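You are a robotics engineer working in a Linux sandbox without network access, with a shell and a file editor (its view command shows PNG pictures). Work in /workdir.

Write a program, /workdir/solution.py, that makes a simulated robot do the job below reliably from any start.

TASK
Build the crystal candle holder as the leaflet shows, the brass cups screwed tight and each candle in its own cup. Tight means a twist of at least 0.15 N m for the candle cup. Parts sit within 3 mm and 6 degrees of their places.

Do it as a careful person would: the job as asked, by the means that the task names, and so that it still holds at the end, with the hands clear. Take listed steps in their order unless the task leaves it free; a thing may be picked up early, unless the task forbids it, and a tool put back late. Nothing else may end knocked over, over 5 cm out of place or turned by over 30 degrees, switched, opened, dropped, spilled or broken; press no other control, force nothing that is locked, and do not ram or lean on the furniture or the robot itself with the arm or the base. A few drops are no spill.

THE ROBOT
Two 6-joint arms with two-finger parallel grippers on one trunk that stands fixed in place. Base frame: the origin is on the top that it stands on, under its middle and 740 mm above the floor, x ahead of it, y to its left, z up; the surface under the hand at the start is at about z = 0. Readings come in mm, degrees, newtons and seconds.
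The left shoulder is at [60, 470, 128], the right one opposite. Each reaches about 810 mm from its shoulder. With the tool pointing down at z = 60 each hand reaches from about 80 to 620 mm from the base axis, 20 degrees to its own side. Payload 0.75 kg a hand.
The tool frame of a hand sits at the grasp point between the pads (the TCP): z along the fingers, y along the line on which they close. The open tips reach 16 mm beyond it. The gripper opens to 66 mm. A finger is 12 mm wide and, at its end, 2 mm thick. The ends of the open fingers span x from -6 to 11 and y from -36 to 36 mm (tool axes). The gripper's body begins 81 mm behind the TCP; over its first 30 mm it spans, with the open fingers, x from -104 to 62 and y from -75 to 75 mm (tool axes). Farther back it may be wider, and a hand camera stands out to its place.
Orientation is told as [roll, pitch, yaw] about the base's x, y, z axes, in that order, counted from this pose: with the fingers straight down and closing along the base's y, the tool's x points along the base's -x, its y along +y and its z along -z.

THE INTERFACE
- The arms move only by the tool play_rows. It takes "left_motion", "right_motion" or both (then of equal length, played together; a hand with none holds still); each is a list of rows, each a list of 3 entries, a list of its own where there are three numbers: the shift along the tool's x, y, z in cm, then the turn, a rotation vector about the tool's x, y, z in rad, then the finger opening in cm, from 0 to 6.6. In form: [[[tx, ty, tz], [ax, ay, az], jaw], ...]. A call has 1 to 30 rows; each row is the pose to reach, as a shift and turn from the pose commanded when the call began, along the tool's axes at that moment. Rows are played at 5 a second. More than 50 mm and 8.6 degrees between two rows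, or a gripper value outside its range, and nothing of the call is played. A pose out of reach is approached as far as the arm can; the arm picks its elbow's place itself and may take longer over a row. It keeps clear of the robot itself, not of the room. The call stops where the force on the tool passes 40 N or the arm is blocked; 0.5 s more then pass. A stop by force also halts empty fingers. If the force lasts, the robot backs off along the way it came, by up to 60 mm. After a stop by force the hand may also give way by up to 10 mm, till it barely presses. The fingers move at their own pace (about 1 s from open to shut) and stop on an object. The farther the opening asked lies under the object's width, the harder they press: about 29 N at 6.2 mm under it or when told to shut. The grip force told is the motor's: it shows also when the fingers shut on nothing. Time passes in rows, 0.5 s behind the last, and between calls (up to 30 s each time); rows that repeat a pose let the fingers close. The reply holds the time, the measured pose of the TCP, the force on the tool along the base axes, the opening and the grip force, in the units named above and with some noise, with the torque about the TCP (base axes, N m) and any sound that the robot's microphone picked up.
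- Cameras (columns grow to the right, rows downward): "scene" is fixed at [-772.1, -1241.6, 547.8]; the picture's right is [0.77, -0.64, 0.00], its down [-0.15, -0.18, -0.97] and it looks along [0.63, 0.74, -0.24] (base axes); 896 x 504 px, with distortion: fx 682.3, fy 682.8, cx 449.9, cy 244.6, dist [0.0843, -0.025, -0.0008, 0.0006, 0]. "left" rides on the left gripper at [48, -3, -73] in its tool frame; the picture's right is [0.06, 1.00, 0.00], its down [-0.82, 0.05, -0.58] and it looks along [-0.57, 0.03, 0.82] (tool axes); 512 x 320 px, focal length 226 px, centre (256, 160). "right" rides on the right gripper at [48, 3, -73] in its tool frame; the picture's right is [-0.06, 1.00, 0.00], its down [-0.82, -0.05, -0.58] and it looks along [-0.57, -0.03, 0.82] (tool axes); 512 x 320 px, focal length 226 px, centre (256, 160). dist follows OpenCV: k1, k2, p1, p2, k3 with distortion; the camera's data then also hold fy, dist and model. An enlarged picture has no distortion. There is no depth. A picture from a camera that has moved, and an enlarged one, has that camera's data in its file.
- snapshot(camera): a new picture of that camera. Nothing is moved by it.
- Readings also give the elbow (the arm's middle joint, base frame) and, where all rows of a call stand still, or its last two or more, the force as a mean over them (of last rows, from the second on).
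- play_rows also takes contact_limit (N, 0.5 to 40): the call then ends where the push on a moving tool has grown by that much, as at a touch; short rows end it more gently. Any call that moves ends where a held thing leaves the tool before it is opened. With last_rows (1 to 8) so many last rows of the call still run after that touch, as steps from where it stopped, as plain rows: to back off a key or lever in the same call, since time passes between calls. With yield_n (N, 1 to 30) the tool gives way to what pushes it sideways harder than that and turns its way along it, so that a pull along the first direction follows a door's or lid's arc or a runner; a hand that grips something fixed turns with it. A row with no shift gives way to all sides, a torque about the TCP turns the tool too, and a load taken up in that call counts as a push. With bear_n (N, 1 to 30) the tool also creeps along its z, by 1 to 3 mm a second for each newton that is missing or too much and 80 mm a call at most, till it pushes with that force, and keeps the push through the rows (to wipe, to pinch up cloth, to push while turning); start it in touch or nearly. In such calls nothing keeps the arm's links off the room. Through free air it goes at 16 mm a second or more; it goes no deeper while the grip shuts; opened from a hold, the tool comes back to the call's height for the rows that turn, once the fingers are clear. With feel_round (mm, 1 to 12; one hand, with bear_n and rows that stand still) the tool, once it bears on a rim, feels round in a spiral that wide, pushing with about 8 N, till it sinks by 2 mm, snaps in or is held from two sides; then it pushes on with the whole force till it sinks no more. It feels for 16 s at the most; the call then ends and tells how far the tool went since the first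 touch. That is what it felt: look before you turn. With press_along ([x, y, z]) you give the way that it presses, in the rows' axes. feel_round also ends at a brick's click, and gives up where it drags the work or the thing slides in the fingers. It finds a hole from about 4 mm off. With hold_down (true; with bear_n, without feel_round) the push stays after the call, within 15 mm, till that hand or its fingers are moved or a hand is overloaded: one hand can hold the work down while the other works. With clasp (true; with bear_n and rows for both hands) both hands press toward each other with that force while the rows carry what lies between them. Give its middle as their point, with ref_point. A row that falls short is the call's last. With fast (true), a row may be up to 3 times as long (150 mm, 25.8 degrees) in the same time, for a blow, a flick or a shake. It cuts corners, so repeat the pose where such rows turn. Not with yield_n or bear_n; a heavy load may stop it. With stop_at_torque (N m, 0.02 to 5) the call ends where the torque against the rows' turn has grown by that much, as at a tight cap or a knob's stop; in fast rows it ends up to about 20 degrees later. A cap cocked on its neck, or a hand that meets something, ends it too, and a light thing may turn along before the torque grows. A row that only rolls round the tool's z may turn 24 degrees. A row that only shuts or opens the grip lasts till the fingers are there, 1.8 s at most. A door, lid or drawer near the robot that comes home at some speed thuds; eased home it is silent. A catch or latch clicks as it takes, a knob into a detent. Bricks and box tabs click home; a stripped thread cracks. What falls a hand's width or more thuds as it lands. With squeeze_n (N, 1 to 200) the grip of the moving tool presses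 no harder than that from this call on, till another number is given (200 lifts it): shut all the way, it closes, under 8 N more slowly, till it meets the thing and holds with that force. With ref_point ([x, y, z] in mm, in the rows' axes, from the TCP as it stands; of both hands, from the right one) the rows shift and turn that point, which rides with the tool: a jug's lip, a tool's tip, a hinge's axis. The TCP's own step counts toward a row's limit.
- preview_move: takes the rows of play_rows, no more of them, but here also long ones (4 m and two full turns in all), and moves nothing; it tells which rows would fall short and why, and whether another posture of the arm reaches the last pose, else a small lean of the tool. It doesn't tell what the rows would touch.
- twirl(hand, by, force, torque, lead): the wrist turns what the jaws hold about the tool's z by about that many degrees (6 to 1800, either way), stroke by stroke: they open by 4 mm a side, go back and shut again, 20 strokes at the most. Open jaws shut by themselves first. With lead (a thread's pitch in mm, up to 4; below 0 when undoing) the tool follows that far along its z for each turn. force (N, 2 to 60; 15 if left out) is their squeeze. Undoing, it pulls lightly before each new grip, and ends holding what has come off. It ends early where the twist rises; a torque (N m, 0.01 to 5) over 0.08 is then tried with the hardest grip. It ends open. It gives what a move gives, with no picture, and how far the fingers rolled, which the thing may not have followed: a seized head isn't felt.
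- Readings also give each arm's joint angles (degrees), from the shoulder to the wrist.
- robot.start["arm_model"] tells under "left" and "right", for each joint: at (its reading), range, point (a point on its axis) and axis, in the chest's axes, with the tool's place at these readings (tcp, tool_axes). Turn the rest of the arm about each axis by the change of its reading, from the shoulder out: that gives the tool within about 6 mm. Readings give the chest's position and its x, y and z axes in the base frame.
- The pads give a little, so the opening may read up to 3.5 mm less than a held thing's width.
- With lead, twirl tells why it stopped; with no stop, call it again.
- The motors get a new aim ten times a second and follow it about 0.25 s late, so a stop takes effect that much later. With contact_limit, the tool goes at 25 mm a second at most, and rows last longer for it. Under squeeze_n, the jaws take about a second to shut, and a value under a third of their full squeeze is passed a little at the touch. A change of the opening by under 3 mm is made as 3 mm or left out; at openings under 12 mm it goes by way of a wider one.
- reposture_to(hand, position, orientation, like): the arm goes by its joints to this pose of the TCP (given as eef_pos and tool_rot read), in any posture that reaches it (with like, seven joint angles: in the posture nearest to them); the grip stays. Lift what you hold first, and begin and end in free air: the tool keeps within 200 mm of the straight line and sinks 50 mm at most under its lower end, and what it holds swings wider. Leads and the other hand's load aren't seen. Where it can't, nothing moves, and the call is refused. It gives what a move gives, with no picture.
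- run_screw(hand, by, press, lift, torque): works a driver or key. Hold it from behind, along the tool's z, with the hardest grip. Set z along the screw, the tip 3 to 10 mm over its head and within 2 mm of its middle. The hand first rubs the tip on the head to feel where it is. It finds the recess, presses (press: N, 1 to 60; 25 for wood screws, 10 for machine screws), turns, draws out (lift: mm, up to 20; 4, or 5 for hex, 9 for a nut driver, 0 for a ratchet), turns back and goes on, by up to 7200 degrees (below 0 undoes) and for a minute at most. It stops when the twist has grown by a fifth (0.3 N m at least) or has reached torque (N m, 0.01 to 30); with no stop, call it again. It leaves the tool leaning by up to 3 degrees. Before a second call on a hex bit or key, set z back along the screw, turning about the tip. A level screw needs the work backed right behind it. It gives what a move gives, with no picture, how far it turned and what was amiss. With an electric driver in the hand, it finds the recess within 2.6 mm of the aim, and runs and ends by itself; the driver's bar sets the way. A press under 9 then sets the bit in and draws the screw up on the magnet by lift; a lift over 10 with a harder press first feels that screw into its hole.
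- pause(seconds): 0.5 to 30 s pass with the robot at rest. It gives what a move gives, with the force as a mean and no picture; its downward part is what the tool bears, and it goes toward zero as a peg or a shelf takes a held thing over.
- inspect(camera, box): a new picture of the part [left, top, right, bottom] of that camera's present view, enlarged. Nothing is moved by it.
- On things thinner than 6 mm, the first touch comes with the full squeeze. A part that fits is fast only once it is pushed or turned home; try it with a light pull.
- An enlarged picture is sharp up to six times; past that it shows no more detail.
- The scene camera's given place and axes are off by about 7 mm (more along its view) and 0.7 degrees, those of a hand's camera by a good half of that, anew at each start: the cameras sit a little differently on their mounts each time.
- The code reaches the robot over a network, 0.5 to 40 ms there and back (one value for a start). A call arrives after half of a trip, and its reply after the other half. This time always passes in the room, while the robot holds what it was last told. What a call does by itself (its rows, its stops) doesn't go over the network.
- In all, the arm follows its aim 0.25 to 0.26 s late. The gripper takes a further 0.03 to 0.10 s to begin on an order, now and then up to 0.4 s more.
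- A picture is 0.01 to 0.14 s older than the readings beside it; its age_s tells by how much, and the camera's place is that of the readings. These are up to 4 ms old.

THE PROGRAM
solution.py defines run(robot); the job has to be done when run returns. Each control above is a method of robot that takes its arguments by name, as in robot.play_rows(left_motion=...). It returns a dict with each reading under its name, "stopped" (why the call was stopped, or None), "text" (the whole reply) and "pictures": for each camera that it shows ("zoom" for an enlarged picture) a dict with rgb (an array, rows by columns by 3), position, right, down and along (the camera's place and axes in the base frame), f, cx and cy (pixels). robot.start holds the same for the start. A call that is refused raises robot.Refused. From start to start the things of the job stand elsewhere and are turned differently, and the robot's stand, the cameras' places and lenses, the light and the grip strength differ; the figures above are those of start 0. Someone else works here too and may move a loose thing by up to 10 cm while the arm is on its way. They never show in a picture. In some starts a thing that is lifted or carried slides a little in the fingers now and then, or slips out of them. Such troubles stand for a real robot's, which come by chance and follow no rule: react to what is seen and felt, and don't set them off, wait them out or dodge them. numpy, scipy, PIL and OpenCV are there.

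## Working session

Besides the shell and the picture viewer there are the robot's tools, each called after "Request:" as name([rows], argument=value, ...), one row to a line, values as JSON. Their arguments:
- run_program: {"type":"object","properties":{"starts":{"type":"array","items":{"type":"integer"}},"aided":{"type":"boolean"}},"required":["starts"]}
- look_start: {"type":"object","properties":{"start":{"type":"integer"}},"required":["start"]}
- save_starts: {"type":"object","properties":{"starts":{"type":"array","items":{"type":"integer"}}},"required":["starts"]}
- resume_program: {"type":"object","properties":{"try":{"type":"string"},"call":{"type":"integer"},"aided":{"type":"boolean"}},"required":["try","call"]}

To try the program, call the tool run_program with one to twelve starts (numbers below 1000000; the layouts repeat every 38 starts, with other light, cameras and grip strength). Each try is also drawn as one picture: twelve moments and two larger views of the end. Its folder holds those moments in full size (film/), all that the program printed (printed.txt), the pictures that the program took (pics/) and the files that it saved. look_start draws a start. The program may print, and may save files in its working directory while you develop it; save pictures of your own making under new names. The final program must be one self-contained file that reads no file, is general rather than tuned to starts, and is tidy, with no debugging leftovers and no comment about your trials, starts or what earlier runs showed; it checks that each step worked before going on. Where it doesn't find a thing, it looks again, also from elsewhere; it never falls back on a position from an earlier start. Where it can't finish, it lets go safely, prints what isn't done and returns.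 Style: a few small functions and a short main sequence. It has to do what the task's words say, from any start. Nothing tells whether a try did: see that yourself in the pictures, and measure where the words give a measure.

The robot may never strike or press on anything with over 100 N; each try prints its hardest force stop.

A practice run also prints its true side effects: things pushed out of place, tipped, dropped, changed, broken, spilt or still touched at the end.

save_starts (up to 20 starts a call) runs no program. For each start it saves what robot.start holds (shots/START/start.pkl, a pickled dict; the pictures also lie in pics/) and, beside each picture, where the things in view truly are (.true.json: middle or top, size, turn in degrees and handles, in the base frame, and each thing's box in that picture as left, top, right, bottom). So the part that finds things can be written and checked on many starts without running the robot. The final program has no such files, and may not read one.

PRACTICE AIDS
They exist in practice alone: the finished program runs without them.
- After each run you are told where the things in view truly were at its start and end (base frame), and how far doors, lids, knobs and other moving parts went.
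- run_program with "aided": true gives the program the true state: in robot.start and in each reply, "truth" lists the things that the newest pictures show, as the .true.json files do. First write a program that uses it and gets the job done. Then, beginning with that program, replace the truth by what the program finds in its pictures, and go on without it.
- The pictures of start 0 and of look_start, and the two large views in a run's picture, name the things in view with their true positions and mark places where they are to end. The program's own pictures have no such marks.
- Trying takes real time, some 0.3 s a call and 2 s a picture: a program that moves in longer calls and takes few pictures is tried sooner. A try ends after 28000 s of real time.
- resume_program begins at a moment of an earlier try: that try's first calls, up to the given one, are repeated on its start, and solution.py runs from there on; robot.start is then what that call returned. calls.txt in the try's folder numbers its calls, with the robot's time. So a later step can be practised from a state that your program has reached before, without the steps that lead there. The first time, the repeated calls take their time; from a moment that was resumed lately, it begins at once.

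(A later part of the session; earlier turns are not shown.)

```bash
cd /workdir && cat src/d_shape.py src/e_room.py src/f_find.py
```

```text
# ---------------------------------------------------------------- the parts, and fitting them to pictures

class Shape:
    """A solid of revolution. Its outline (radius, height) runs from the top's inside round to the bottom's."""

    def __init__(self, name, outline, smooth=False):
        self.name, self.outline, self.smooth = name, np.array(outline, float), smooth
        self.radius, self.top = self.outline.max(0)
        self.bottom = self.outline[:, 1].min()
        self.solid = np.zeros((int((self.top - self.bottom) * 4) + 4, int(self.radius * 4) + 3), np.uint8)
        cv2.fillPoly(self.solid, [np.round(self.cell(*self.outline.T)).astype(np.int32)], 1)
        self.solid = cv2.erode(self.solid, np.ones((3, 3)))

    def cell(self, r, z):
        return np.stack([r, z - self.bottom + 0.25], axis=-1) * 4

    def hides(self, points, eye):
        """Which of these points the solid hides from the eye (all in its own axes)."""
        way = points[:, None] + unit(eye - points)[:, None] * np.linspace(0.8, 7.5, 28)[:, None] ** 2
        cells = np.round(self.cell(norm(way[..., :2], axis=-1), way[..., 2])).astype(int)
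        cells = np.clip(cells, 0, np.array(self.solid.shape[::-1]) - 1)
        return self.solid[cells[..., 1], cells[..., 0]].any(1)

    @functools.cache
    def contour(self, distance, elevation):
        """Points on the edges seen from an eye in the x-z plane, each with the edge's direction (n by 6)."""
        return self.edges(distance * np.array([np.cos(elevation), 0, np.sin(elevation)]))

    def edges(self, eye):
        pieces = [flanks(a, b, eye) for a, b in itertools.pairwise(self.outline) if b[1] < a[1]]
        for i in np.nonzero(self.outline[:, 0])[0]:
            circle = ring(*self.outline[i])
            if self.smooth:
                circle = circle[faces(circle, *self.outline[i - 1:i + 1], eye) != faces(circle, *self.outline[i:i + 2], eye)]
            pieces.append(circle)
        edges = np.concatenate(pieces)
        return edges[~self.hides(edges[:, :3], eye)]


class Ball(Shape):
    """A glass ball with two flats and a bore: its silhouette and the bore are what shows."""

    def edges(self, eye):
        near, a = self.radius / norm(eye), np.linspace(0, 2 * np.pi, 120, endpoint=False)[:, None]
        outward = np.cos(a) * Y + np.sin(a) * np.cross(unit(eye), Y)
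        circle = np.c_[self.radius * (near * unit(eye) + np.sqrt(1 - near ** 2) * outward), np.cross(unit(eye), outward)]
        flats = np.r_[ring(*self.outline[0]), ring(*self.outline[-1])]
        rims = (np.sign(flats[:, 2]) * eye[2] > self.top) != (flats[:, :3] @ eye > self.radius ** 2)
        return np.r_[circle[np.abs(circle[:, 2]) < self.top], flats[rims], flanks((3.6, 18), (3.6, -18), eye),
                     ring(4.6, self.top), ring(4.6, self.bottom)]


class Planted(Shape):
    """A candle whose foot is hidden in the rack or in a cup."""

    def edges(self, eye):
        edges = np.r_[super().edges(eye), ring(*self.outline[1])]
        return edges[edges[:, 2] > -20]


def ring(r, z):
    a = np.linspace(0, 2 * np.pi, int(np.clip(3 * r, 12, 60)), endpoint=False)
    return np.c_[r * np.cos(a), r * np.sin(a), z + 0 * a, -np.sin(a), np.cos(a), 0 * a]


def faces(circle, a, b, eye):
    """Where on this circle the cone from outline point a to b is turned toward the eye."""
    normals = (a[1] - b[1]) * unit(circle[:, :3] * [1, 1, 0]) + (b[0] - a[0]) * UP
    return (normals * (eye - circle[:, :3])).sum(1) > 0


def flanks(a, b, eye):
    """The two straight silhouette lines of the cone from outline point a to b."""
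    cosine = (a[0] + (b[0] - a[0]) * (eye[2] - a[1]) / (b[1] - a[1])) / (eye[0] + 1e-9)
    if abs(cosine) >= 1:
        return np.zeros((0, 6))
    start, end = (np.array([r * cosine, r * np.sqrt(1 - cosine ** 2), z]) for r, z in (a, b))
    count = int(norm(np.cross(end - start, unit(eye))) / 2 + 0.5)
    line = np.c_[np.linspace(start, end, 2 * count + 1)[1::2], np.tile(unit(end - start), (count, 1))]
    return np.r_[line, line * [1, -1, 1, 1, -1, 1]]


BALL = Ball("ball", [(12, 19), (22.5, 0), (12, -19)])
SPOOL = Shape("spool", [(3.6, 6), (4.6, 7), (12, 7), (13, 4), (10.2, 2.4), (10.2, -2.4), (13, -4), (12, -7),
                        (4.6, -7), (3.6, -6)])
DISH = Shape("dish", [(3.6, 0), (4.6, 1), (21, 1), (25.5, 7), (27, 7), (27, 1.5), (13, -5), (12, -7),
                      (4.6, -7), (3.6, -6)])
CUP = Shape("cup", [(0, -2), (11.2, -2), (11.2, 15.5), (12.4, 17), (14.9, 17), (14.9, -5), (10.6, -17),
                    (4.5, -17), (3.3, -15.8), (0, -9)])
CANDLE = Shape("candle", [(0, 45), (3.5, 45), (10.5, 35), (10.5, -45), (0, -45)], smooth=True)
PLANTED = Planted("candle", CANDLE.outline, smooth=True)
COLLAR = Shape("collar", [(3, 0), (14.5, 0), (14.5, -2), (12, -6), (19, -10.5), (19, -14), (0, -14)])
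RODS = {name: Shape("rod", [(0, 0), (2.2, 0), (3, -0.8), (3, -length), (0, -length)])
        for name, length in dict(medium=107, tall=159, short=55).items()}


class Part:
    """A shape at a place."""

    def __init__(self, shape, centre, axis=UP, score=0.0):
        self.shape, self.centre, self.axis, self.score = shape, np.array(centre, float), axis, score

    def moved(self, T):
        return Part(self.shape, apply(T, self.centre), T[:3, :3] @ self.axis, self.score)

    def nudged(self, step):
        """Shifted by the first three numbers and turned by the last three."""
        return Part(self.shape, self.centre + step[:3], turn(step[3:]) @ self.axis)

    def contour(self, eye):
        sight = eye - self.centre
        level = unit(sight - sight @ self.axis * self.axis + 1e-3 * across(self.axis)[0])
        axes = np.array([level, np.cross(self.axis, level), self.axis])
        elevation = np.round((np.pi / 2 - angle(sight, self.axis)) / 0.04) * 0.04
        edges = self.shape.contour(np.exp(np.round(np.log(norm(sight)) * 8) / 8), elevation)
        return self.centre + edges[:, :3] @ axes, edges[:, 3:] @ axes


def agreement(parts, pictures, steps, blur):
    """How well the pictures' edges follow the parts' (0 to 1) after each of these small common steps."""
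    total, count = np.zeros(len(steps)), 0
    middle = np.mean([part.centre for part in parts], axis=0)
    for picture in pictures:
        points, alongs = (np.concatenate(v) for v in zip(*(part.contour(picture.eye) for part in parts)))
        shown = picture.shows(points)
        if shown.sum() < 8:
            continue
        points, alongs = points[shown], alongs[shown]
        pixels = picture.project(points)
        direction = unit(picture.project(points + 0.1 * alongs) - pixels) @ [1, 1j]
        motions = np.r_[np.repeat(np.eye(3)[:, None], len(points), 1), np.cross(np.eye(3)[:, None], points - middle)]
        slopes = (picture.project(points + 1e-3 * motions) - pixels) / 1e-3
        places = pixels + np.tensordot(steps, slopes, 1)
        edges = picture.edges_at(places, blur * np.median(norm(slopes[:3], axis=-1).max(0)))
        total -= (edges @ np.conj(direction) ** 2).real
        count += len(points)
    return total / max(count, 30)


def outermost(parts, pictures, steps, blur):
    """Agreement for glass close by, which shows rings inside its outline too, but none outside it."""
    nearer = np.r_[2.5 * unit(pictures[0].eye - parts[0].centre), 0, 0, 0]
    outside = np.maximum(0, agreement(parts, pictures, steps + nearer, blur)) if blur < 0.25 else 0
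    return agreement(parts, pictures, steps, blur) - outside


def fit(parts, pictures, spread, measure=agreement, rounds=12, finest=0.1):
    """Move the parts together, by about the spread (6 by n) at most, until they match the pictures."""
    random, spread = np.random.default_rng(0), np.atleast_2d(spread)
    reach = max(part.shape.radius for part in parts)
    done, width = np.zeros(len(spread)), np.eye(len(spread))
    for _ in range(rounds):
        tries = random.normal(size=(300, len(spread))) @ width
        steps = tries @ spread
        blur = max(finest, 0.3 * (steps * np.r_[1, 1, 1, np.full(3, reach)]).std(0).max())
        scores = measure(parts, pictures, steps, blur)
        scores -= 0.005 * scores.max() * norm(done + tries, axis=1) ** 2
        best = tries[np.argsort(-scores)[:20]]
        done += best.mean(0)
        width = np.linalg.cholesky(0.8 * np.atleast_2d(np.cov(best.T)) + 0.2 * width.T @ width).T
        step, middle = best.mean(0) @ spread, np.mean([part.centre for part in parts], axis=0)
        move = frame(middle + step[:3] - turn(step[3:]) @ middle, turn(step[3:]))
        parts = [part.moved(move) for part in parts]
    for part in parts:
        part.score = measure([part], pictures, np.zeros((1, 6)), finest)[0]
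    return parts


def freedom(shift, tilt=0.0, axis=UP):
    """A spread for `fit`: shifts along x, y and z, and tilts of the axis."""
    rows = np.r_[np.c_[np.diag(np.broadcast_to(shift, 3)), np.zeros((3, 3))],
                 np.c_[np.zeros((2, 3)), tilt * np.array(across(axis))]]
    return rows[rows.any(1)]




# ---------------------------------------------------------------- keeping clear of things

def block(centre, half, radius=0.0, R=np.eye(3)):
    """A box, widened in its own plan by a radius: with no half sizes in x and y, a cylinder."""
    return np.r_[centre, half, radius, R.ravel()]


def box(low, high):
    return block(np.add(low, high) / 2, np.subtract(high, low) / 2)


def envelope(part):
    shape = part.shape
    middle = part.centre + part.axis * (shape.top + shape.bottom) / 2
    return block(middle, [0, 0, (shape.top - shape.bottom) / 2], shape.radius, swing(UP, part.axis))


def distances(points, blocks):
    """How far each point lies outside the nearest block."""
    nearest = np.full(points.shape[:-1], np.inf)
    for b in blocks:
        x, y, z = np.moveaxis(np.abs((points - b[:3]) @ b[7:].reshape(3, 3)) - b[3:6], -1, 0)
        flat = np.hypot(np.maximum(x, 0), np.maximum(y, 0)) + np.minimum(np.maximum(x, y), 0) - b[6]
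        outside = np.hypot(np.maximum(flat, 0), np.maximum(z, 0)) + np.minimum(np.maximum(flat, z), 0)
        nearest = np.minimum(nearest, outside)
    return nearest


def hand_spheres(jaw, held=None):
    """Spheres (x, y, z, radius in the tool's axes) that cover the hand and what it holds."""
    finger = [(-3.5, 3.5, 1.5, 13.5, 2.5), (-5, 5.5, 4, 6, 4), (-7.5, 8, 7.5, -5, 6), (-10, 11, 11, -16, 8),
              (-13, 15, 14, -28, 10), (-14, 18, 17, -42, 12), (-10, 12, 17, -58, 13), (-10, 12, 17, -74, 13)]
    spheres = [(x, side * (jaw / 2 + y), z, r) for *xs, y, z, r in finger for x in xs for side in (-1, 1)]
    spheres += [(x, y, -85, 13) for x in (-11, 11) for y in np.linspace(-63, 63, 9)]
    spheres += [(x, side * y, -101, 12) for x, y in ((30, 45), (50, 25)) for side in (-1, 1)]
    spheres += [(0, 0, z, 32) for z in (-115, -150, -190)] + [(52, 0, -84, 15), (32, 0, -87, 7)]
    spheres += [(x, y, z, 18) for x, z in ((-100, -108), (-80, -120)) for y in (-10, 10)]
    spheres += [(-55, 0, -130, 18), (-30, 0, -95, 10)]
    if held:
        u, v = across(held.axis)
        ring = [0 * u] + [held.shape.radius * (np.cos(a) * u + np.sin(a) * v) for a in np.arange(8) * np.pi / 4]
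        levels = np.linspace(held.shape.bottom, held.shape.top, 3)
        spheres += [(*(held.centre + z * held.axis + out), 0) for z in levels for out in ring]
    return np.array(spheres, float)


def clearances(arm, way, spheres, blocks):
    """For each of these joint readings, the room left round the fingertips and round the rest of the arm."""
    centres = []
    for q in way:
        tool, joints, _ = chain(arm.side, q + arm.error[:6])
        centres.append(np.r_[apply(tool, spheres[:, :3]), np.linspace(joints[2], joints[3], 8)])
    room = distances(apply(arm.base(), centres), blocks) - np.r_[spheres[:, 3], 50, np.full(7, 32)]
    return room[:, :8].min(1), room[:, 8:].min(1)


def joint_room(q):
    """How far, in degrees, the joints are from the ends of their ranges."""
    return np.degrees(np.minimum(q - LOWEST, HIGHEST - q).min(axis=-1))


def spaced(corners):
    """Joint readings close to each other along straight pieces."""
    reach = np.array([550, 600, 450, 220, 220, 120])
    return np.concatenate([np.linspace(a, b, int(norm((b - a) * reach) / 15) + 2) for a, b in zip(corners, corners[1:])])


def routes(arm, goal, spheres, blocks, margin=22.0):
    """Clear ways to the goal (joint readings), each given by its corners: first the plain ones."""
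    start, random = arm.joints(), np.random.default_rng(0)
    ends = np.minimum(*clearances(arm, [start, goal], spheres, blocks)) - 2

    def raised(q, lift, scatter):
        T = shifted(arm.pose_at(q), lift * UP)
        wrist = apply(T, -HAND * UP) - SHOULDER[arm.side]
        T = shifted(T, -unit(wrist) * np.clip(norm(wrist) - 0.97 * (UPPER + FORE), 0, lift))
        return arm.joints(T) + random.normal(size=6) * scatter

    plain = sorted(itertools.product((0, 50, 110, 180, 260), repeat=2), key=sum)
    wild = [(*random.uniform(0, 260, 2), rad(scatter)) for scatter in np.linspace(3, 25, 300)]
    for first, last, scatter in [(*lifts, 0) for lifts in plain] + wild:
        corners = np.clip([raised(start, first, scatter), raised(goal, last, scatter)], LOWEST + 0.1, HIGHEST - 0.02)
        way = spaced([start, *corners, goal])
        gone = np.r_[0, np.cumsum(norm(np.diff([forward(arm.side, q)[:3, 3] for q in way], axis=0), axis=1))]
        needed = np.minimum(margin, np.minimum(ends[0] + 0.15 * gone, ends[1] + 0.15 * (gone[-1] - gone)))
        if np.all(np.minimum(*clearances(arm, way, spheres, blocks)) > needed):
            yield [start, *corners, goal]


# ---------------------------------------------------------------- finding things

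CELL = 2.0
PLAN = np.stack(np.meshgrid(np.arange(-110, 700, CELL), np.arange(-420, 540, CELL), indexing="ij"), axis=-1)
COLLAR_TOP, ROD_PITCH, RACK_FLOOR, RACK_PITCH = 42.5, 100.0, 14.0, 45.0
SLIDING = np.r_[freedom([3, 3, 0.5]), [[0, 0, 0, 0, 0, 0.01]]]


def plan_points(z):
    return np.dstack([PLAN, np.broadcast_to(z, PLAN.shape[:2])])


def overlooks(picture, points):
    """Which of the points the picture shows from above, rather than from the side."""
    return picture.shows(points) & (unit(picture.eye - points)[..., 2] > 0.65)


def showing(pictures, point):
    return [picture for picture in pictures if overlooks(picture, np.array([point]))[0]]


def find_mat(pictures):
    """Two opposite corners of the mat."""
    points, votes = plan_points(MAT_TOP), 0
    for picture in pictures:
        pixels = picture.project(points).astype(np.float32)
        on_mat = cv2.remap(mat_colour(picture.rgb).astype(np.uint8), pixels, None, cv2.INTER_NEAREST)
        votes = votes + overlooks(picture, points) * np.where(on_mat, 2, -1)
    mask = ndimage.binary_opening(votes > 0, iterations=2)
    if mask.sum() < 5000:
        raise Trouble("the mat is not to be seen")
    rows, columns = [np.nonzero(size > 0.3 * size.max())[0][[0, -1]] for size in (mask.sum(1), mask.sum(0))]
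    return PLAN[rows, columns]


def search(parts, pictures, reach, step=2.0):
    """Shift the parts over the bench, by up to `reach`, to where they match the pictures best."""
    line = np.arange(-reach, reach + 0.1, step)
    steps = np.array([[x, y, 0, 0, 0, 0] for x in line for y in line])
    scores = agreement(parts, pictures, steps, 0.7 * step).reshape(len(line), -1)
    scores -= np.maximum(*(np.quantile(scores, 0.25, axis, keepdims=True) for axis in (0, 1)))  # long straight edges
    return [Part(part.shape, part.centre + steps[scores.argmax(), :3], part.axis, scores.max()) for part in parts]


def sweep(parts, pictures, mat, name):
    """Search the whole mat for a group of parts that is given round the origin."""
    tiles = itertools.product(np.arange(mat[0, 0] + 50, mat[1, 0], 60), np.arange(mat[0, 1] + 90, mat[1, 1] - 60, 60))
    finds = [search([part.moved(frame([x, y, 0])) for part in parts], showing(pictures, [x, y, 60]), 30, 3)
             for x, y in tiles]
    finds = [fit(found, pictures, SLIDING) for found in sorted(finds, key=lambda found: -found[0].score)[:3]]
    best = max(finds, key=lambda found: sum(part.score for part in found))
    if np.mean([part.score for part in best]) < 0.18:
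        raise Trouble(f"the {name} are not to be seen")
    return best


def find_rods(pictures, mat):
    """The three rods, each placed by its tip."""
    feet = COLLAR_TOP * UP + ROD_PITCH * np.array([Y, 0 * Y, -Y])
    parts = [Part(rod, foot - rod.bottom * UP) for rod, foot in zip(RODS.values(), feet)]
    return dict(zip(RODS, sweep(parts + [Part(COLLAR, foot) for foot in feet], pictures, mat, "rods")))


def find_slots(pictures, mat):
    """The three candles as they stand in their rack."""
    row = [Part(CANDLE, [0, n * RACK_PITCH, RACK_FLOOR - CANDLE.bottom]) for n in (-1, 0, 1)]
    return sweep(row, pictures, mat, "candles")


def redness(candle, pictures):
    """How much redder than green the candle is, where the pictures are not overexposed."""
    ratios = []
    for picture in pictures:
        sideways = unit(np.cross(candle.axis, picture.eye - candle.centre))
        points = np.array([candle.centre + up * candle.axis + out * sideways for up in range(0, 38, 3) for out in range(-6, 7, 3)])
        u, v = picture.project(points[picture.shows(points)]).astype(int).T
        ratios += [(r + 1.0) / (g + 1.0) for r, g, b in picture.rgb[v, u] if max(r, g, b) < 245]
    return np.median(ratios or [1.0])


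def align(arms, pictures):
    """The grid leaves each arm's place open by whole squares; the holder, which both see, settles that."""
    mat = find_mat(pictures)
    left, right = (find_rods([p for p in pictures if p.side == arm.side], mat)["tall"].centre[:2] for arm in arms)
    arms[1].error[6:8] += GRID * np.round((left - right) / GRID)
    common = (arms[0].error[6:8] + arms[1].error[6:8]) / 2
    for arm in arms:
        arm.error[6:8] -= common
        for picture in pictures:
            if picture.side == arm.side:
                picture.place(arm)


def plan_edges(pictures, heights):
    """The edges that the pictures show at these heights, in the plan: real along x and y, imaginary askew."""
    points, field, count = plan_points(heights), 0, 0
    for picture in pictures:
        seen, pixels = overlooks(picture, points), picture.project(points)
        along_x = unit(picture.project(points + X) - pixels) @ [1, 1j]
        edges = picture.edges_at(pixels, picture.f / (picture.eye[2] - 20))
        field, count = field + seen * edges * np.conj(along_x) ** 2, count + seen
    return field / np.sqrt(count * (count + 1.0) + 1e-6)


def roundness(edges, radius):
    """For each cell of the plan, how much the edges circle round it at about this radius."""
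    offset = CELL * (np.arange(-18, 19)[:, None] - 1j * np.arange(-18, 19))
    band = np.exp(-((np.abs(offset) - radius) / 2.5) ** 2)
    return cv2.filter2D(edges, -1, 2 * band * np.sin(2 * np.angle(offset)) / band.sum())


def brassiness(pictures, heights):
    """For each cell of the plan, how much yellower than the bench the pictures are at these heights."""
    points, total, count = plan_points(heights), np.zeros(heights.shape), 0
    for picture in pictures:
        seen, pixels = overlooks(picture, points), picture.project(points).astype(np.float32)
        r, g, b = cv2.split(np.log(cv2.remap(cv2.blur(picture.rgb, (5, 5)), pixels, None, cv2.INTER_LINEAR) + 15.0))
        wood = seen & (r > g + 0.05)
        if wood.sum() > 500:
            total, count = total + seen * np.clip(g - b - np.median((g - b)[wood]), 0, 0.5), count + seen
    return cv2.GaussianBlur(total / np.maximum(count, 1), (0, 0), 3)


def peaks(strength, least):
    """The places in the plan where the strength peaks, strongest first."""
    peak = (strength == ndimage.maximum_filter(strength, 15)) & (strength > least)
    return PLAN[peak][np.argsort(-strength[peak])]


def level(mat, place):
    return MAT_TOP * np.all((place > mat[0]) & (place < mat[1]), axis=-1)


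def resting(shape, place, ground, azimuth=0.0, tilt=0.0):
    """The shape as it stands on the ground with its axis leaning so."""
    r, z = shape.outline.T
    height = np.max(r * np.sin(tilt) - z * np.cos(tilt))
    if shape is BALL and np.cos(tilt) * shape.radius < shape.top:
        height = shape.radius
    return Part(shape, np.r_[place, ground + height], turn(azimuth * UP) @ turn(tilt * Y) @ UP)


def ways_to_lie(shape, place, mat):
    """Upright, on its side, or leaning off the mat's edge."""
    ways = [(ground, 0, 0) for ground in {level(mat, place + step) for step in (-14, 0, 14)}]
    lying = {BALL: itertools.chain(itertools.product(range(0, 360, 40), [55]), itertools.product(range(0, 180, 30), [90])),
             SPOOL: itertools.product(range(0, 180, 15), [90]), CUP: itertools.product(range(0, 360, 15), [90]),
             CANDLE: itertools.product(range(0, 360, 8), [90])}
    ways += [(level(mat, place), *way) for way in lying.get(shape, ())]
    for azimuth, outward in zip((0, 90, 180, 270), (X, Y, -X, -Y)):
        if level(mat, place - shape.radius * outward[:2]) > level(mat, place + shape.radius * outward[:2]):
            ways += [(0, azimuth, tilt) for tilt in (14, 26, 38)]
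    return [resting(shape, place, ground, *rad(angles)) for ground, *angles in ways]


def refit(part, pictures, shift):
    """Fit a part that lies on the bench, leaving it only the freedom that it has there."""
    if part.axis[2] == 1:
        spread = freedom([shift, shift, 0.3])
    elif abs(part.axis[2]) < 1e-6 and part.shape is not BALL:
        spread = np.r_[freedom([shift, shift, 0.3]), [[0, 0, 0, 0, 0, 0.12]]]
    else:
        spread = freedom([shift, shift, 2.5 if part.axis[2] > 0.75 else 0.3], 0.15, part.axis)
    return fit([part], pictures, spread)[0]


def merit(part):
    return part.score + 0.02 * (part.axis[2] == 1)


def examine(shapes, place, mat, pictures, reach=16, step=2.0):
    """The part that best explains what the pictures show near this place."""
    rough = [search([way], pictures, reach, step)[0] for shape in shapes for way in ways_to_lie(shape, place, mat)]
    rough = sorted(rough, key=merit, reverse=True)
    return max((refit(part, pictures, 1.5) for part in rough[:4 if rough[0].score > 0.08 else 1]), key=merit)


def find_loose(pictures, mat, vacant):
    """All balls, spools, dishes and cups that seem to lie in the vacant cells of the plan, likeliest first."""
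    def at(place, shapes):
        views = showing(pictures, [*place, 20])
        part = examine(shapes, place, mat, views)
        part.score *= len(views) / (len(views) + 0.5)
        return part

    ground = level(mat, PLAN)
    parts = [at(place, [CUP]) for place in peaks(brassiness(pictures, ground + 17) * vacant, 0.16)[:4]]
    high, low = (plan_edges(pictures, ground + height).imag for height in (19, 14))  # the grid and the grain run square
    strength = np.max([1.3 * roundness(high, 22.5), roundness(high, 16), roundness(low, 13)], axis=0)
    others = [at(place, [BALL, SPOOL, DISH]) for place in peaks(strength * vacant, 0.06)[:32]]
    for part in sorted(others, key=lambda part: -part.score):
        if all(norm(part.centre - p.centre) > 0.8 * (part.shape.radius + p.shape.radius) for p in parts):
            parts.append(part)
    return sorted((part for part in parts if part.score > 0.08), key=lambda part: -part.score)


def find_fallen_candles(pictures, mat, vacant):
    """What seem to be candles lying in the vacant cells of the plan, likeliest first."""
    return []
```

```bash
cd /workdir && cat src/g_bench.py src/h_plan.py
```

```text
# ---------------------------------------------------------------- what is where

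STOCK = {BALL: 6, SPOOL: 3, DISH: 3, CUP: 3, CANDLE: 3}
COLOURS = dict(medium="green", tall="cream", short="pink")  # from the least red to the reddest
THREAD = 3.5  # how far above its seat a cup rests before it is screwed


class Bench:
    """The things on the bench, as far as the pictures have shown them."""

    def __init__(self, pictures):
        self.mat = find_mat(pictures)
        self.rods = find_rods(pictures, self.mat)
        self.origin = self.rods["tall"].centre.copy()
        self.slots = find_slots(pictures, self.mat)
        self.stacks = {name: [] for name in self.rods}
        self.seen, self.candles, self.empty = [], {}, []
        self.take_stock(pictures)

    def holder(self):
        """The rods, their collars and all that has been put on them."""
        rods = list(self.rods.values())
        return rods + [Part(COLLAR, [*rod.centre[:2], COLLAR_TOP]) for rod in rods] + sum(self.stacks.values(), [])

    def follow_holder(self, pictures):
        """Find the holder again, which may have been pushed."""
        parts, pivot = self.holder(), self.rods["tall"].centre
        turns = [frame(pivot - R @ pivot, R) for R in map(turn, np.outer(rad(np.arange(-15, 16, 3)), UP))]
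        finds = [search([part.moved(T) for part in parts], pictures, 40, 2.5) for T in turns]
        for part, found in zip(parts, fit(max(finds, key=lambda found: found[0].score), pictures, SLIDING)):
            part.centre[:2] = found.centre[:2]

    def take_stock(self, pictures):
        """Find the parts that are still loose; candles get their names by the order of their colours."""
        vacant = distances(plan_points(22.0), self.furniture()) > 10
        self.seen = [part for part in find_loose(pictures, self.mat, vacant)
                     if distances(part.centre, self.furniture()) > part.shape.radius - 3
                     and (part.score > 0.25 or all(norm(part.centre - place) > 20 for place in self.empty))]
        colours = [colour for rod, colour in COLOURS.items() if CANDLE not in (part.shape for part in self.stacks[rod])]
        candles = [candle for candle in (refit(slot, pictures, 2) for slot in self.slots) if candle.score > 0.18]
        if len(candles) < len(colours):
            candles += find_fallen_candles(pictures, self.mat, vacant)
        candles = sorted(candles[:len(colours)], key=lambda candle: redness(candle, pictures))
        self.candles = dict(zip(colours if len(candles) == len(colours) else itertools.count(), candles))

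    def loose(self, shape):
        """The likeliest of the parts seen, as many as there are left of their kind."""
        used = sum(part.shape is shape for stack in self.stacks.values() for part in stack)
        return [part for part in self.seen if part.shape is shape][:STOCK[shape] - used]

    def parts_for(self, shape, rod):
        if shape is CANDLE:
            return [candle for colour, candle in self.candles.items() if colour == COLOURS[rod]]
        return self.loose(shape)

    def furniture(self):
        """The base, the rack, the leaflet, the window, the wall, and the robot's mast and feet."""
        x, y, _ = self.origin
        medium, tall, short = (rod.centre * [1, 1, 0] for rod in self.rods.values())
        blocks = [block(tall, [0, 102, 29], 48, swing(Y, medium - short)), block([*self.slots[1].centre[:2], 0], [23, 73, 38]),
                  block([x + 205, y + 8, 125], [12, 210, 155], R=turn(rad(30) * Y)),
                  box([x + 200, y - 200, 0], [x + 320, y + 220, 130]), box([x + 310, -900, 0], [1500, 900, 900]),
                  box([-900, y + 575, 0], [1500, 900, 900]), block([-5, 0, 0], [0, 0, 600], 50)]
        for x, y, _ in SHOULDER.values():
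            blocks += [block([x, y, 0], [0, 0, 28], 105), block([x, y, 0], [0, 0, 175], 58),
                       block([x - 110, y, 0], [70, 75, 90])]
        return blocks

    def ground(self):
        return [box([-900, -900, -100], [1500, 900, 0]), box([*self.mat[0], -100], [*self.mat[1], MAT_TOP])]

    def obstacles(self, arm, without=None):
        parts = [part for shape in STOCK for part in self.loose(shape)] + list(self.candles.values()) + self.holder()
        other_arm = block(-SHOULDER[arm.side] * Y, [600, 120, 600])
        return self.furniture() + self.ground() + [other_arm] + [envelope(p) for p in parts if p is not without]

    def seat(self, shape, rod, raised=0.0):
        """Where the next part on this rod belongs."""
        rise = {BALL: 38, SPOOL: 14, DISH: 8, CUP: 15}
        floor = COLLAR_TOP + sum(rise[part.shape] for part in self.stacks[rod])
        return Part(shape, [*self.rods[rod].centre[:2], floor - shape.bottom + raised])

    def rod_under(self, goal):
        return next((name for name, rod in self.rods.items() if norm(rod.centre[:2] - goal.centre[:2]) < 10), None)

    def entry(self, goal):
        """How far above its goal a part meets the rod's tip or the cup's rim."""
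        rod = self.rod_under(goal)
        if rod is None:
            return 0.0
        return self.rods[rod].centre[2] + 25.5 * (goal.shape is CANDLE) - goal.centre[2] - goal.shape.bottom

    def free_spots(self, shape):
        """The shape, standing at places with room round them; first those that both arms reach."""
        places = PLAN[::5, ::5].reshape(-1, 2)
        places = places[np.all([level(self.mat, places + step) == level(self.mat, places) for step in (-35, 35)], 0)]
        things = self.furniture() + [envelope(part) for kind in STOCK for part in self.loose(kind)]
        room = distances(np.c_[places, np.full(len(places), 20.0)], things) - shape.radius
        far = np.max([norm(places - shoulder[:2], axis=1) for shoulder in SHOULDER.values()], axis=0)
        spots = []
        for i in np.argsort(far - 3 * np.minimum(room, 60) + 2 * np.maximum(0, 160 - norm(places, axis=1))):
            if room[i] > 20 and places[i, 0] > 60 and all(norm(places[i] - spot) > 45 for spot in spots):
                spots.append(places[i])
        return [resting(shape, spot, level(self.mat, spot)) for spot in spots]

    def add(self, part, rod):
        """Note a part, meant for this rod, that has been put down on the bench."""
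        if part.shape is CANDLE:
            self.candles[COLOURS[rod]] = part
        else:
            self.seen.insert(0, part)

    def replace(self, old, new):
        """Note that a part has turned up elsewhere, or (None) that it is no longer loose."""
        self.seen = [new if part is old else part for part in self.seen if new or part is not old]
        self.candles = {colour: new if candle is old else candle for colour, candle in self.candles.items()
                        if new or candle is not old}


# ---------------------------------------------------------------- choosing how to hold a part

# A grip: the height on the part's axis and the depth between the fingers at which it is held,
# and the angle between the two. Grips at a slant let a rod pass the gripper's body and give more reach.
SLANTS = (0, 15, -15, 25, -30, 35, 45, 55)
GRIPS = {BALL: [(0, 6, slant) for slant in SLANTS], SPOOL: [(3, 9, slant) for slant in SLANTS],
         DISH: [(4.2, 9, slant) for slant in SLANTS], CUP: [(7, 7, slant) for slant in SLANTS],
         CANDLE: [(22, 4, slant) for slant in SLANTS]}
AZIMUTHS = rad(np.arange(0, 360, 15))
LOOK_BACK, LIFT, HOVER, RETREAT = 65.0, 35.0, 15.0, 45.0


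def backed(T, distance):
    return shifted(T, -distance * T[:3, 2])


def opening(shape):
    return min(OPEN, 2 * shape.radius + 14)


def grasp_pose(part, grip, azimuth):
    height, depth, slant = grip
    lean = turn(np.arctan2(part.axis[1], part.axis[0]) * UP) @ turn(angle(part.axis, UP) * Y)
    R = lean @ turn(azimuth * UP) @ turn(-rad(slant) * Y) @ DOWN
    return frame(part.centre + height * part.axis - depth * R[:, 2], R)


def ease(arm, poses, jaw, blocks):
    """How comfortably the arm takes these poses: up to 1, and 0 where it cannot."""
    way = np.array([arm.joints(T) for T in poses])
    slack = joint_room(way).min()
    if slack < 3 or np.abs(np.diff(way, axis=0)).max() > 1:
        return 0.0
    tips, rest = (room.min() for room in clearances(arm, way, hand_spheres(jaw), blocks))
    if tips < 1 or rest < 3:
        return 0.0
    return min(1, slack / 18) * min(1, 0.3 + rest / 22) * min(1, 0.6 + tips / 15)


def near(blocks, point):
    """The blocks that matter for work at this point: those close by, and the tall ones."""
    return [b for b in blocks if distances(point, [b]) < 200 or b[2] + b[5] > 80]


def holding(held, goal, azimuth):
    """The tool pose that stands the held part (given in the tool's axes) upright at the goal."""
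    R = turn(azimuth * UP) @ swing(DOWN @ held.axis, UP) @ DOWN
    return frame(goal.centre - R @ held.centre, R)


def ways_to_take(bench, arm, part, grip):
    """The tool poses in which the arm can take the part with this grip, each with its ease."""
    blocks, ways = near(bench.obstacles(arm, without=part), part.centre), []
    sides = [part, Part(part.shape, part.centre, -part.axis)] if part.shape in (BALL, SPOOL) else [part]
    for T in (grasp_pose(side, grip, azimuth) for side in sides if side.axis[2] > -0.7 for azimuth in AZIMUTHS):
        if T[2, 2] < -0.5:
            poses = [backed(T, LOOK_BACK), backed(T, 30), backed(T, 12), T, shifted(T, LIFT * UP)]
            ways.append((ease(arm, poses, opening(part.shape), blocks), T))
    return [way for way in ways if way[0] > 0]


def way_to_put(bench, arm, held, goal):
    """The ease and the azimuth of the best way to bring the held part down to its goal."""
    blocks, ways = near(bench.obstacles(arm), goal.centre), []
    for azimuth in AZIMUTHS:
        T = holding(held, goal, azimuth)
        poses = [arm.eased(shifted(T, (bench.entry(goal) + HOVER) * UP))]
        poses += [shifted(T, up * UP) for up in np.linspace(bench.entry(goal) + 2, 0, 4)]
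        poses += [arm.eased(backed(T, distance)) for distance in (20, RETREAT)]
        ways.append((ease(arm, poses, opening(goal.shape), blocks), azimuth))
    return max(ways)


Plan = collections.namedtuple("Plan", "ease arm part pose goal")


def plans(bench, arms, parts, goal):
    """Ways to bring one of the parts to the goal in one go, easiest first."""
    found = []
    for arm, grip in itertools.product(arms, GRIPS[goal.shape]):
        held = goal.moved(inverse(grasp_pose(goal, grip, 0)))
        put_ease = way_to_put(bench, arm, held, goal)[0] * (1 - 0.002 * abs(grip[2] - 10))
        for part in parts if put_ease > 0 else ():
            found += [Plan(put_ease * take_ease, arm, part, T, goal)
                      for take_ease, T in ways_to_take(bench, arm, part, grip)]
    return sorted(found, key=lambda plan: -plan.ease)


def detours(bench, arms, parts, goal):
    """Ways to stand one of the parts on a free spot from which it can be brought to the goal."""
    found = []
    for spot in bench.free_spots(goal.shape)[:12] if parts else ():
        onward = plans(bench, arms, [spot], goal)
        if onward:
            first = plans(bench, arms, parts, spot)
            found += [plan._replace(ease=plan.ease * onward[0].ease) for plan in first]
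            if first and first[0].ease * onward[0].ease > 0.6:
                break
    return sorted(found, key=lambda plan: -plan.ease)


def choose(bench, arms, parts, goal):
    """A plan that the robot accepts, with the route to its first look."""
    def in_order():
        direct = plans(bench, arms, parts, goal)
        yield from [plan for plan in direct if plan.ease > 0.3][:30]
        yield from detours(bench, arms, parts, goal)[:60]
        yield from [plan for plan in direct if plan.ease <= 0.3][:30]

    for plan in in_order():
        arm, look = plan.arm, backed(plan.pose, LOOK_BACK)
        arm.jaw = opening(goal.shape)
        for route in itertools.islice(routes(arm, arm.joints(look), hand_spheres(OPEN), bench.obstacles(arm)), 1):
            if arm.may_go([*spaced(route), *arm.line(look, plan.pose)]):
                return plan, route
    raise Trouble(f"no {goal.shape.name} is within reach")


def way_to_screw(bench, arm, cup):
    """The ease of working on the cup from above, the pose in which strokes begin, and their angle."""
    q = arm.joints(backed(arm.eased(frame(cup.centre + 10 * UP, DOWN)), 8))
    circle = [np.r_[q[:5], wrist] for wrist in rad(np.arange(-115, 116, 5))]
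    tips, rest = clearances(arm, circle, hand_spheres(opening(CUP)), near(bench.obstacles(arm), cup.centre))
    runs, _ = ndimage.label((tips > 1) & (rest > 9))
    if not runs.any() or joint_room(circle[0]) < 3:
        return 0.0, None, 0.0
    longest = np.nonzero(runs == np.bincount(runs)[1:].argmax() + 1)[0]
    T, stroke = arm.pose_at(circle[longest[0]]), circle[longest[-1]][5] - circle[longest[0]][5]
    return min(stroke, 2) * min(1, joint_room(circle[0]) / 25) / (1 + 20 * angle(T[:3, 2], -UP)), T, stroke
```

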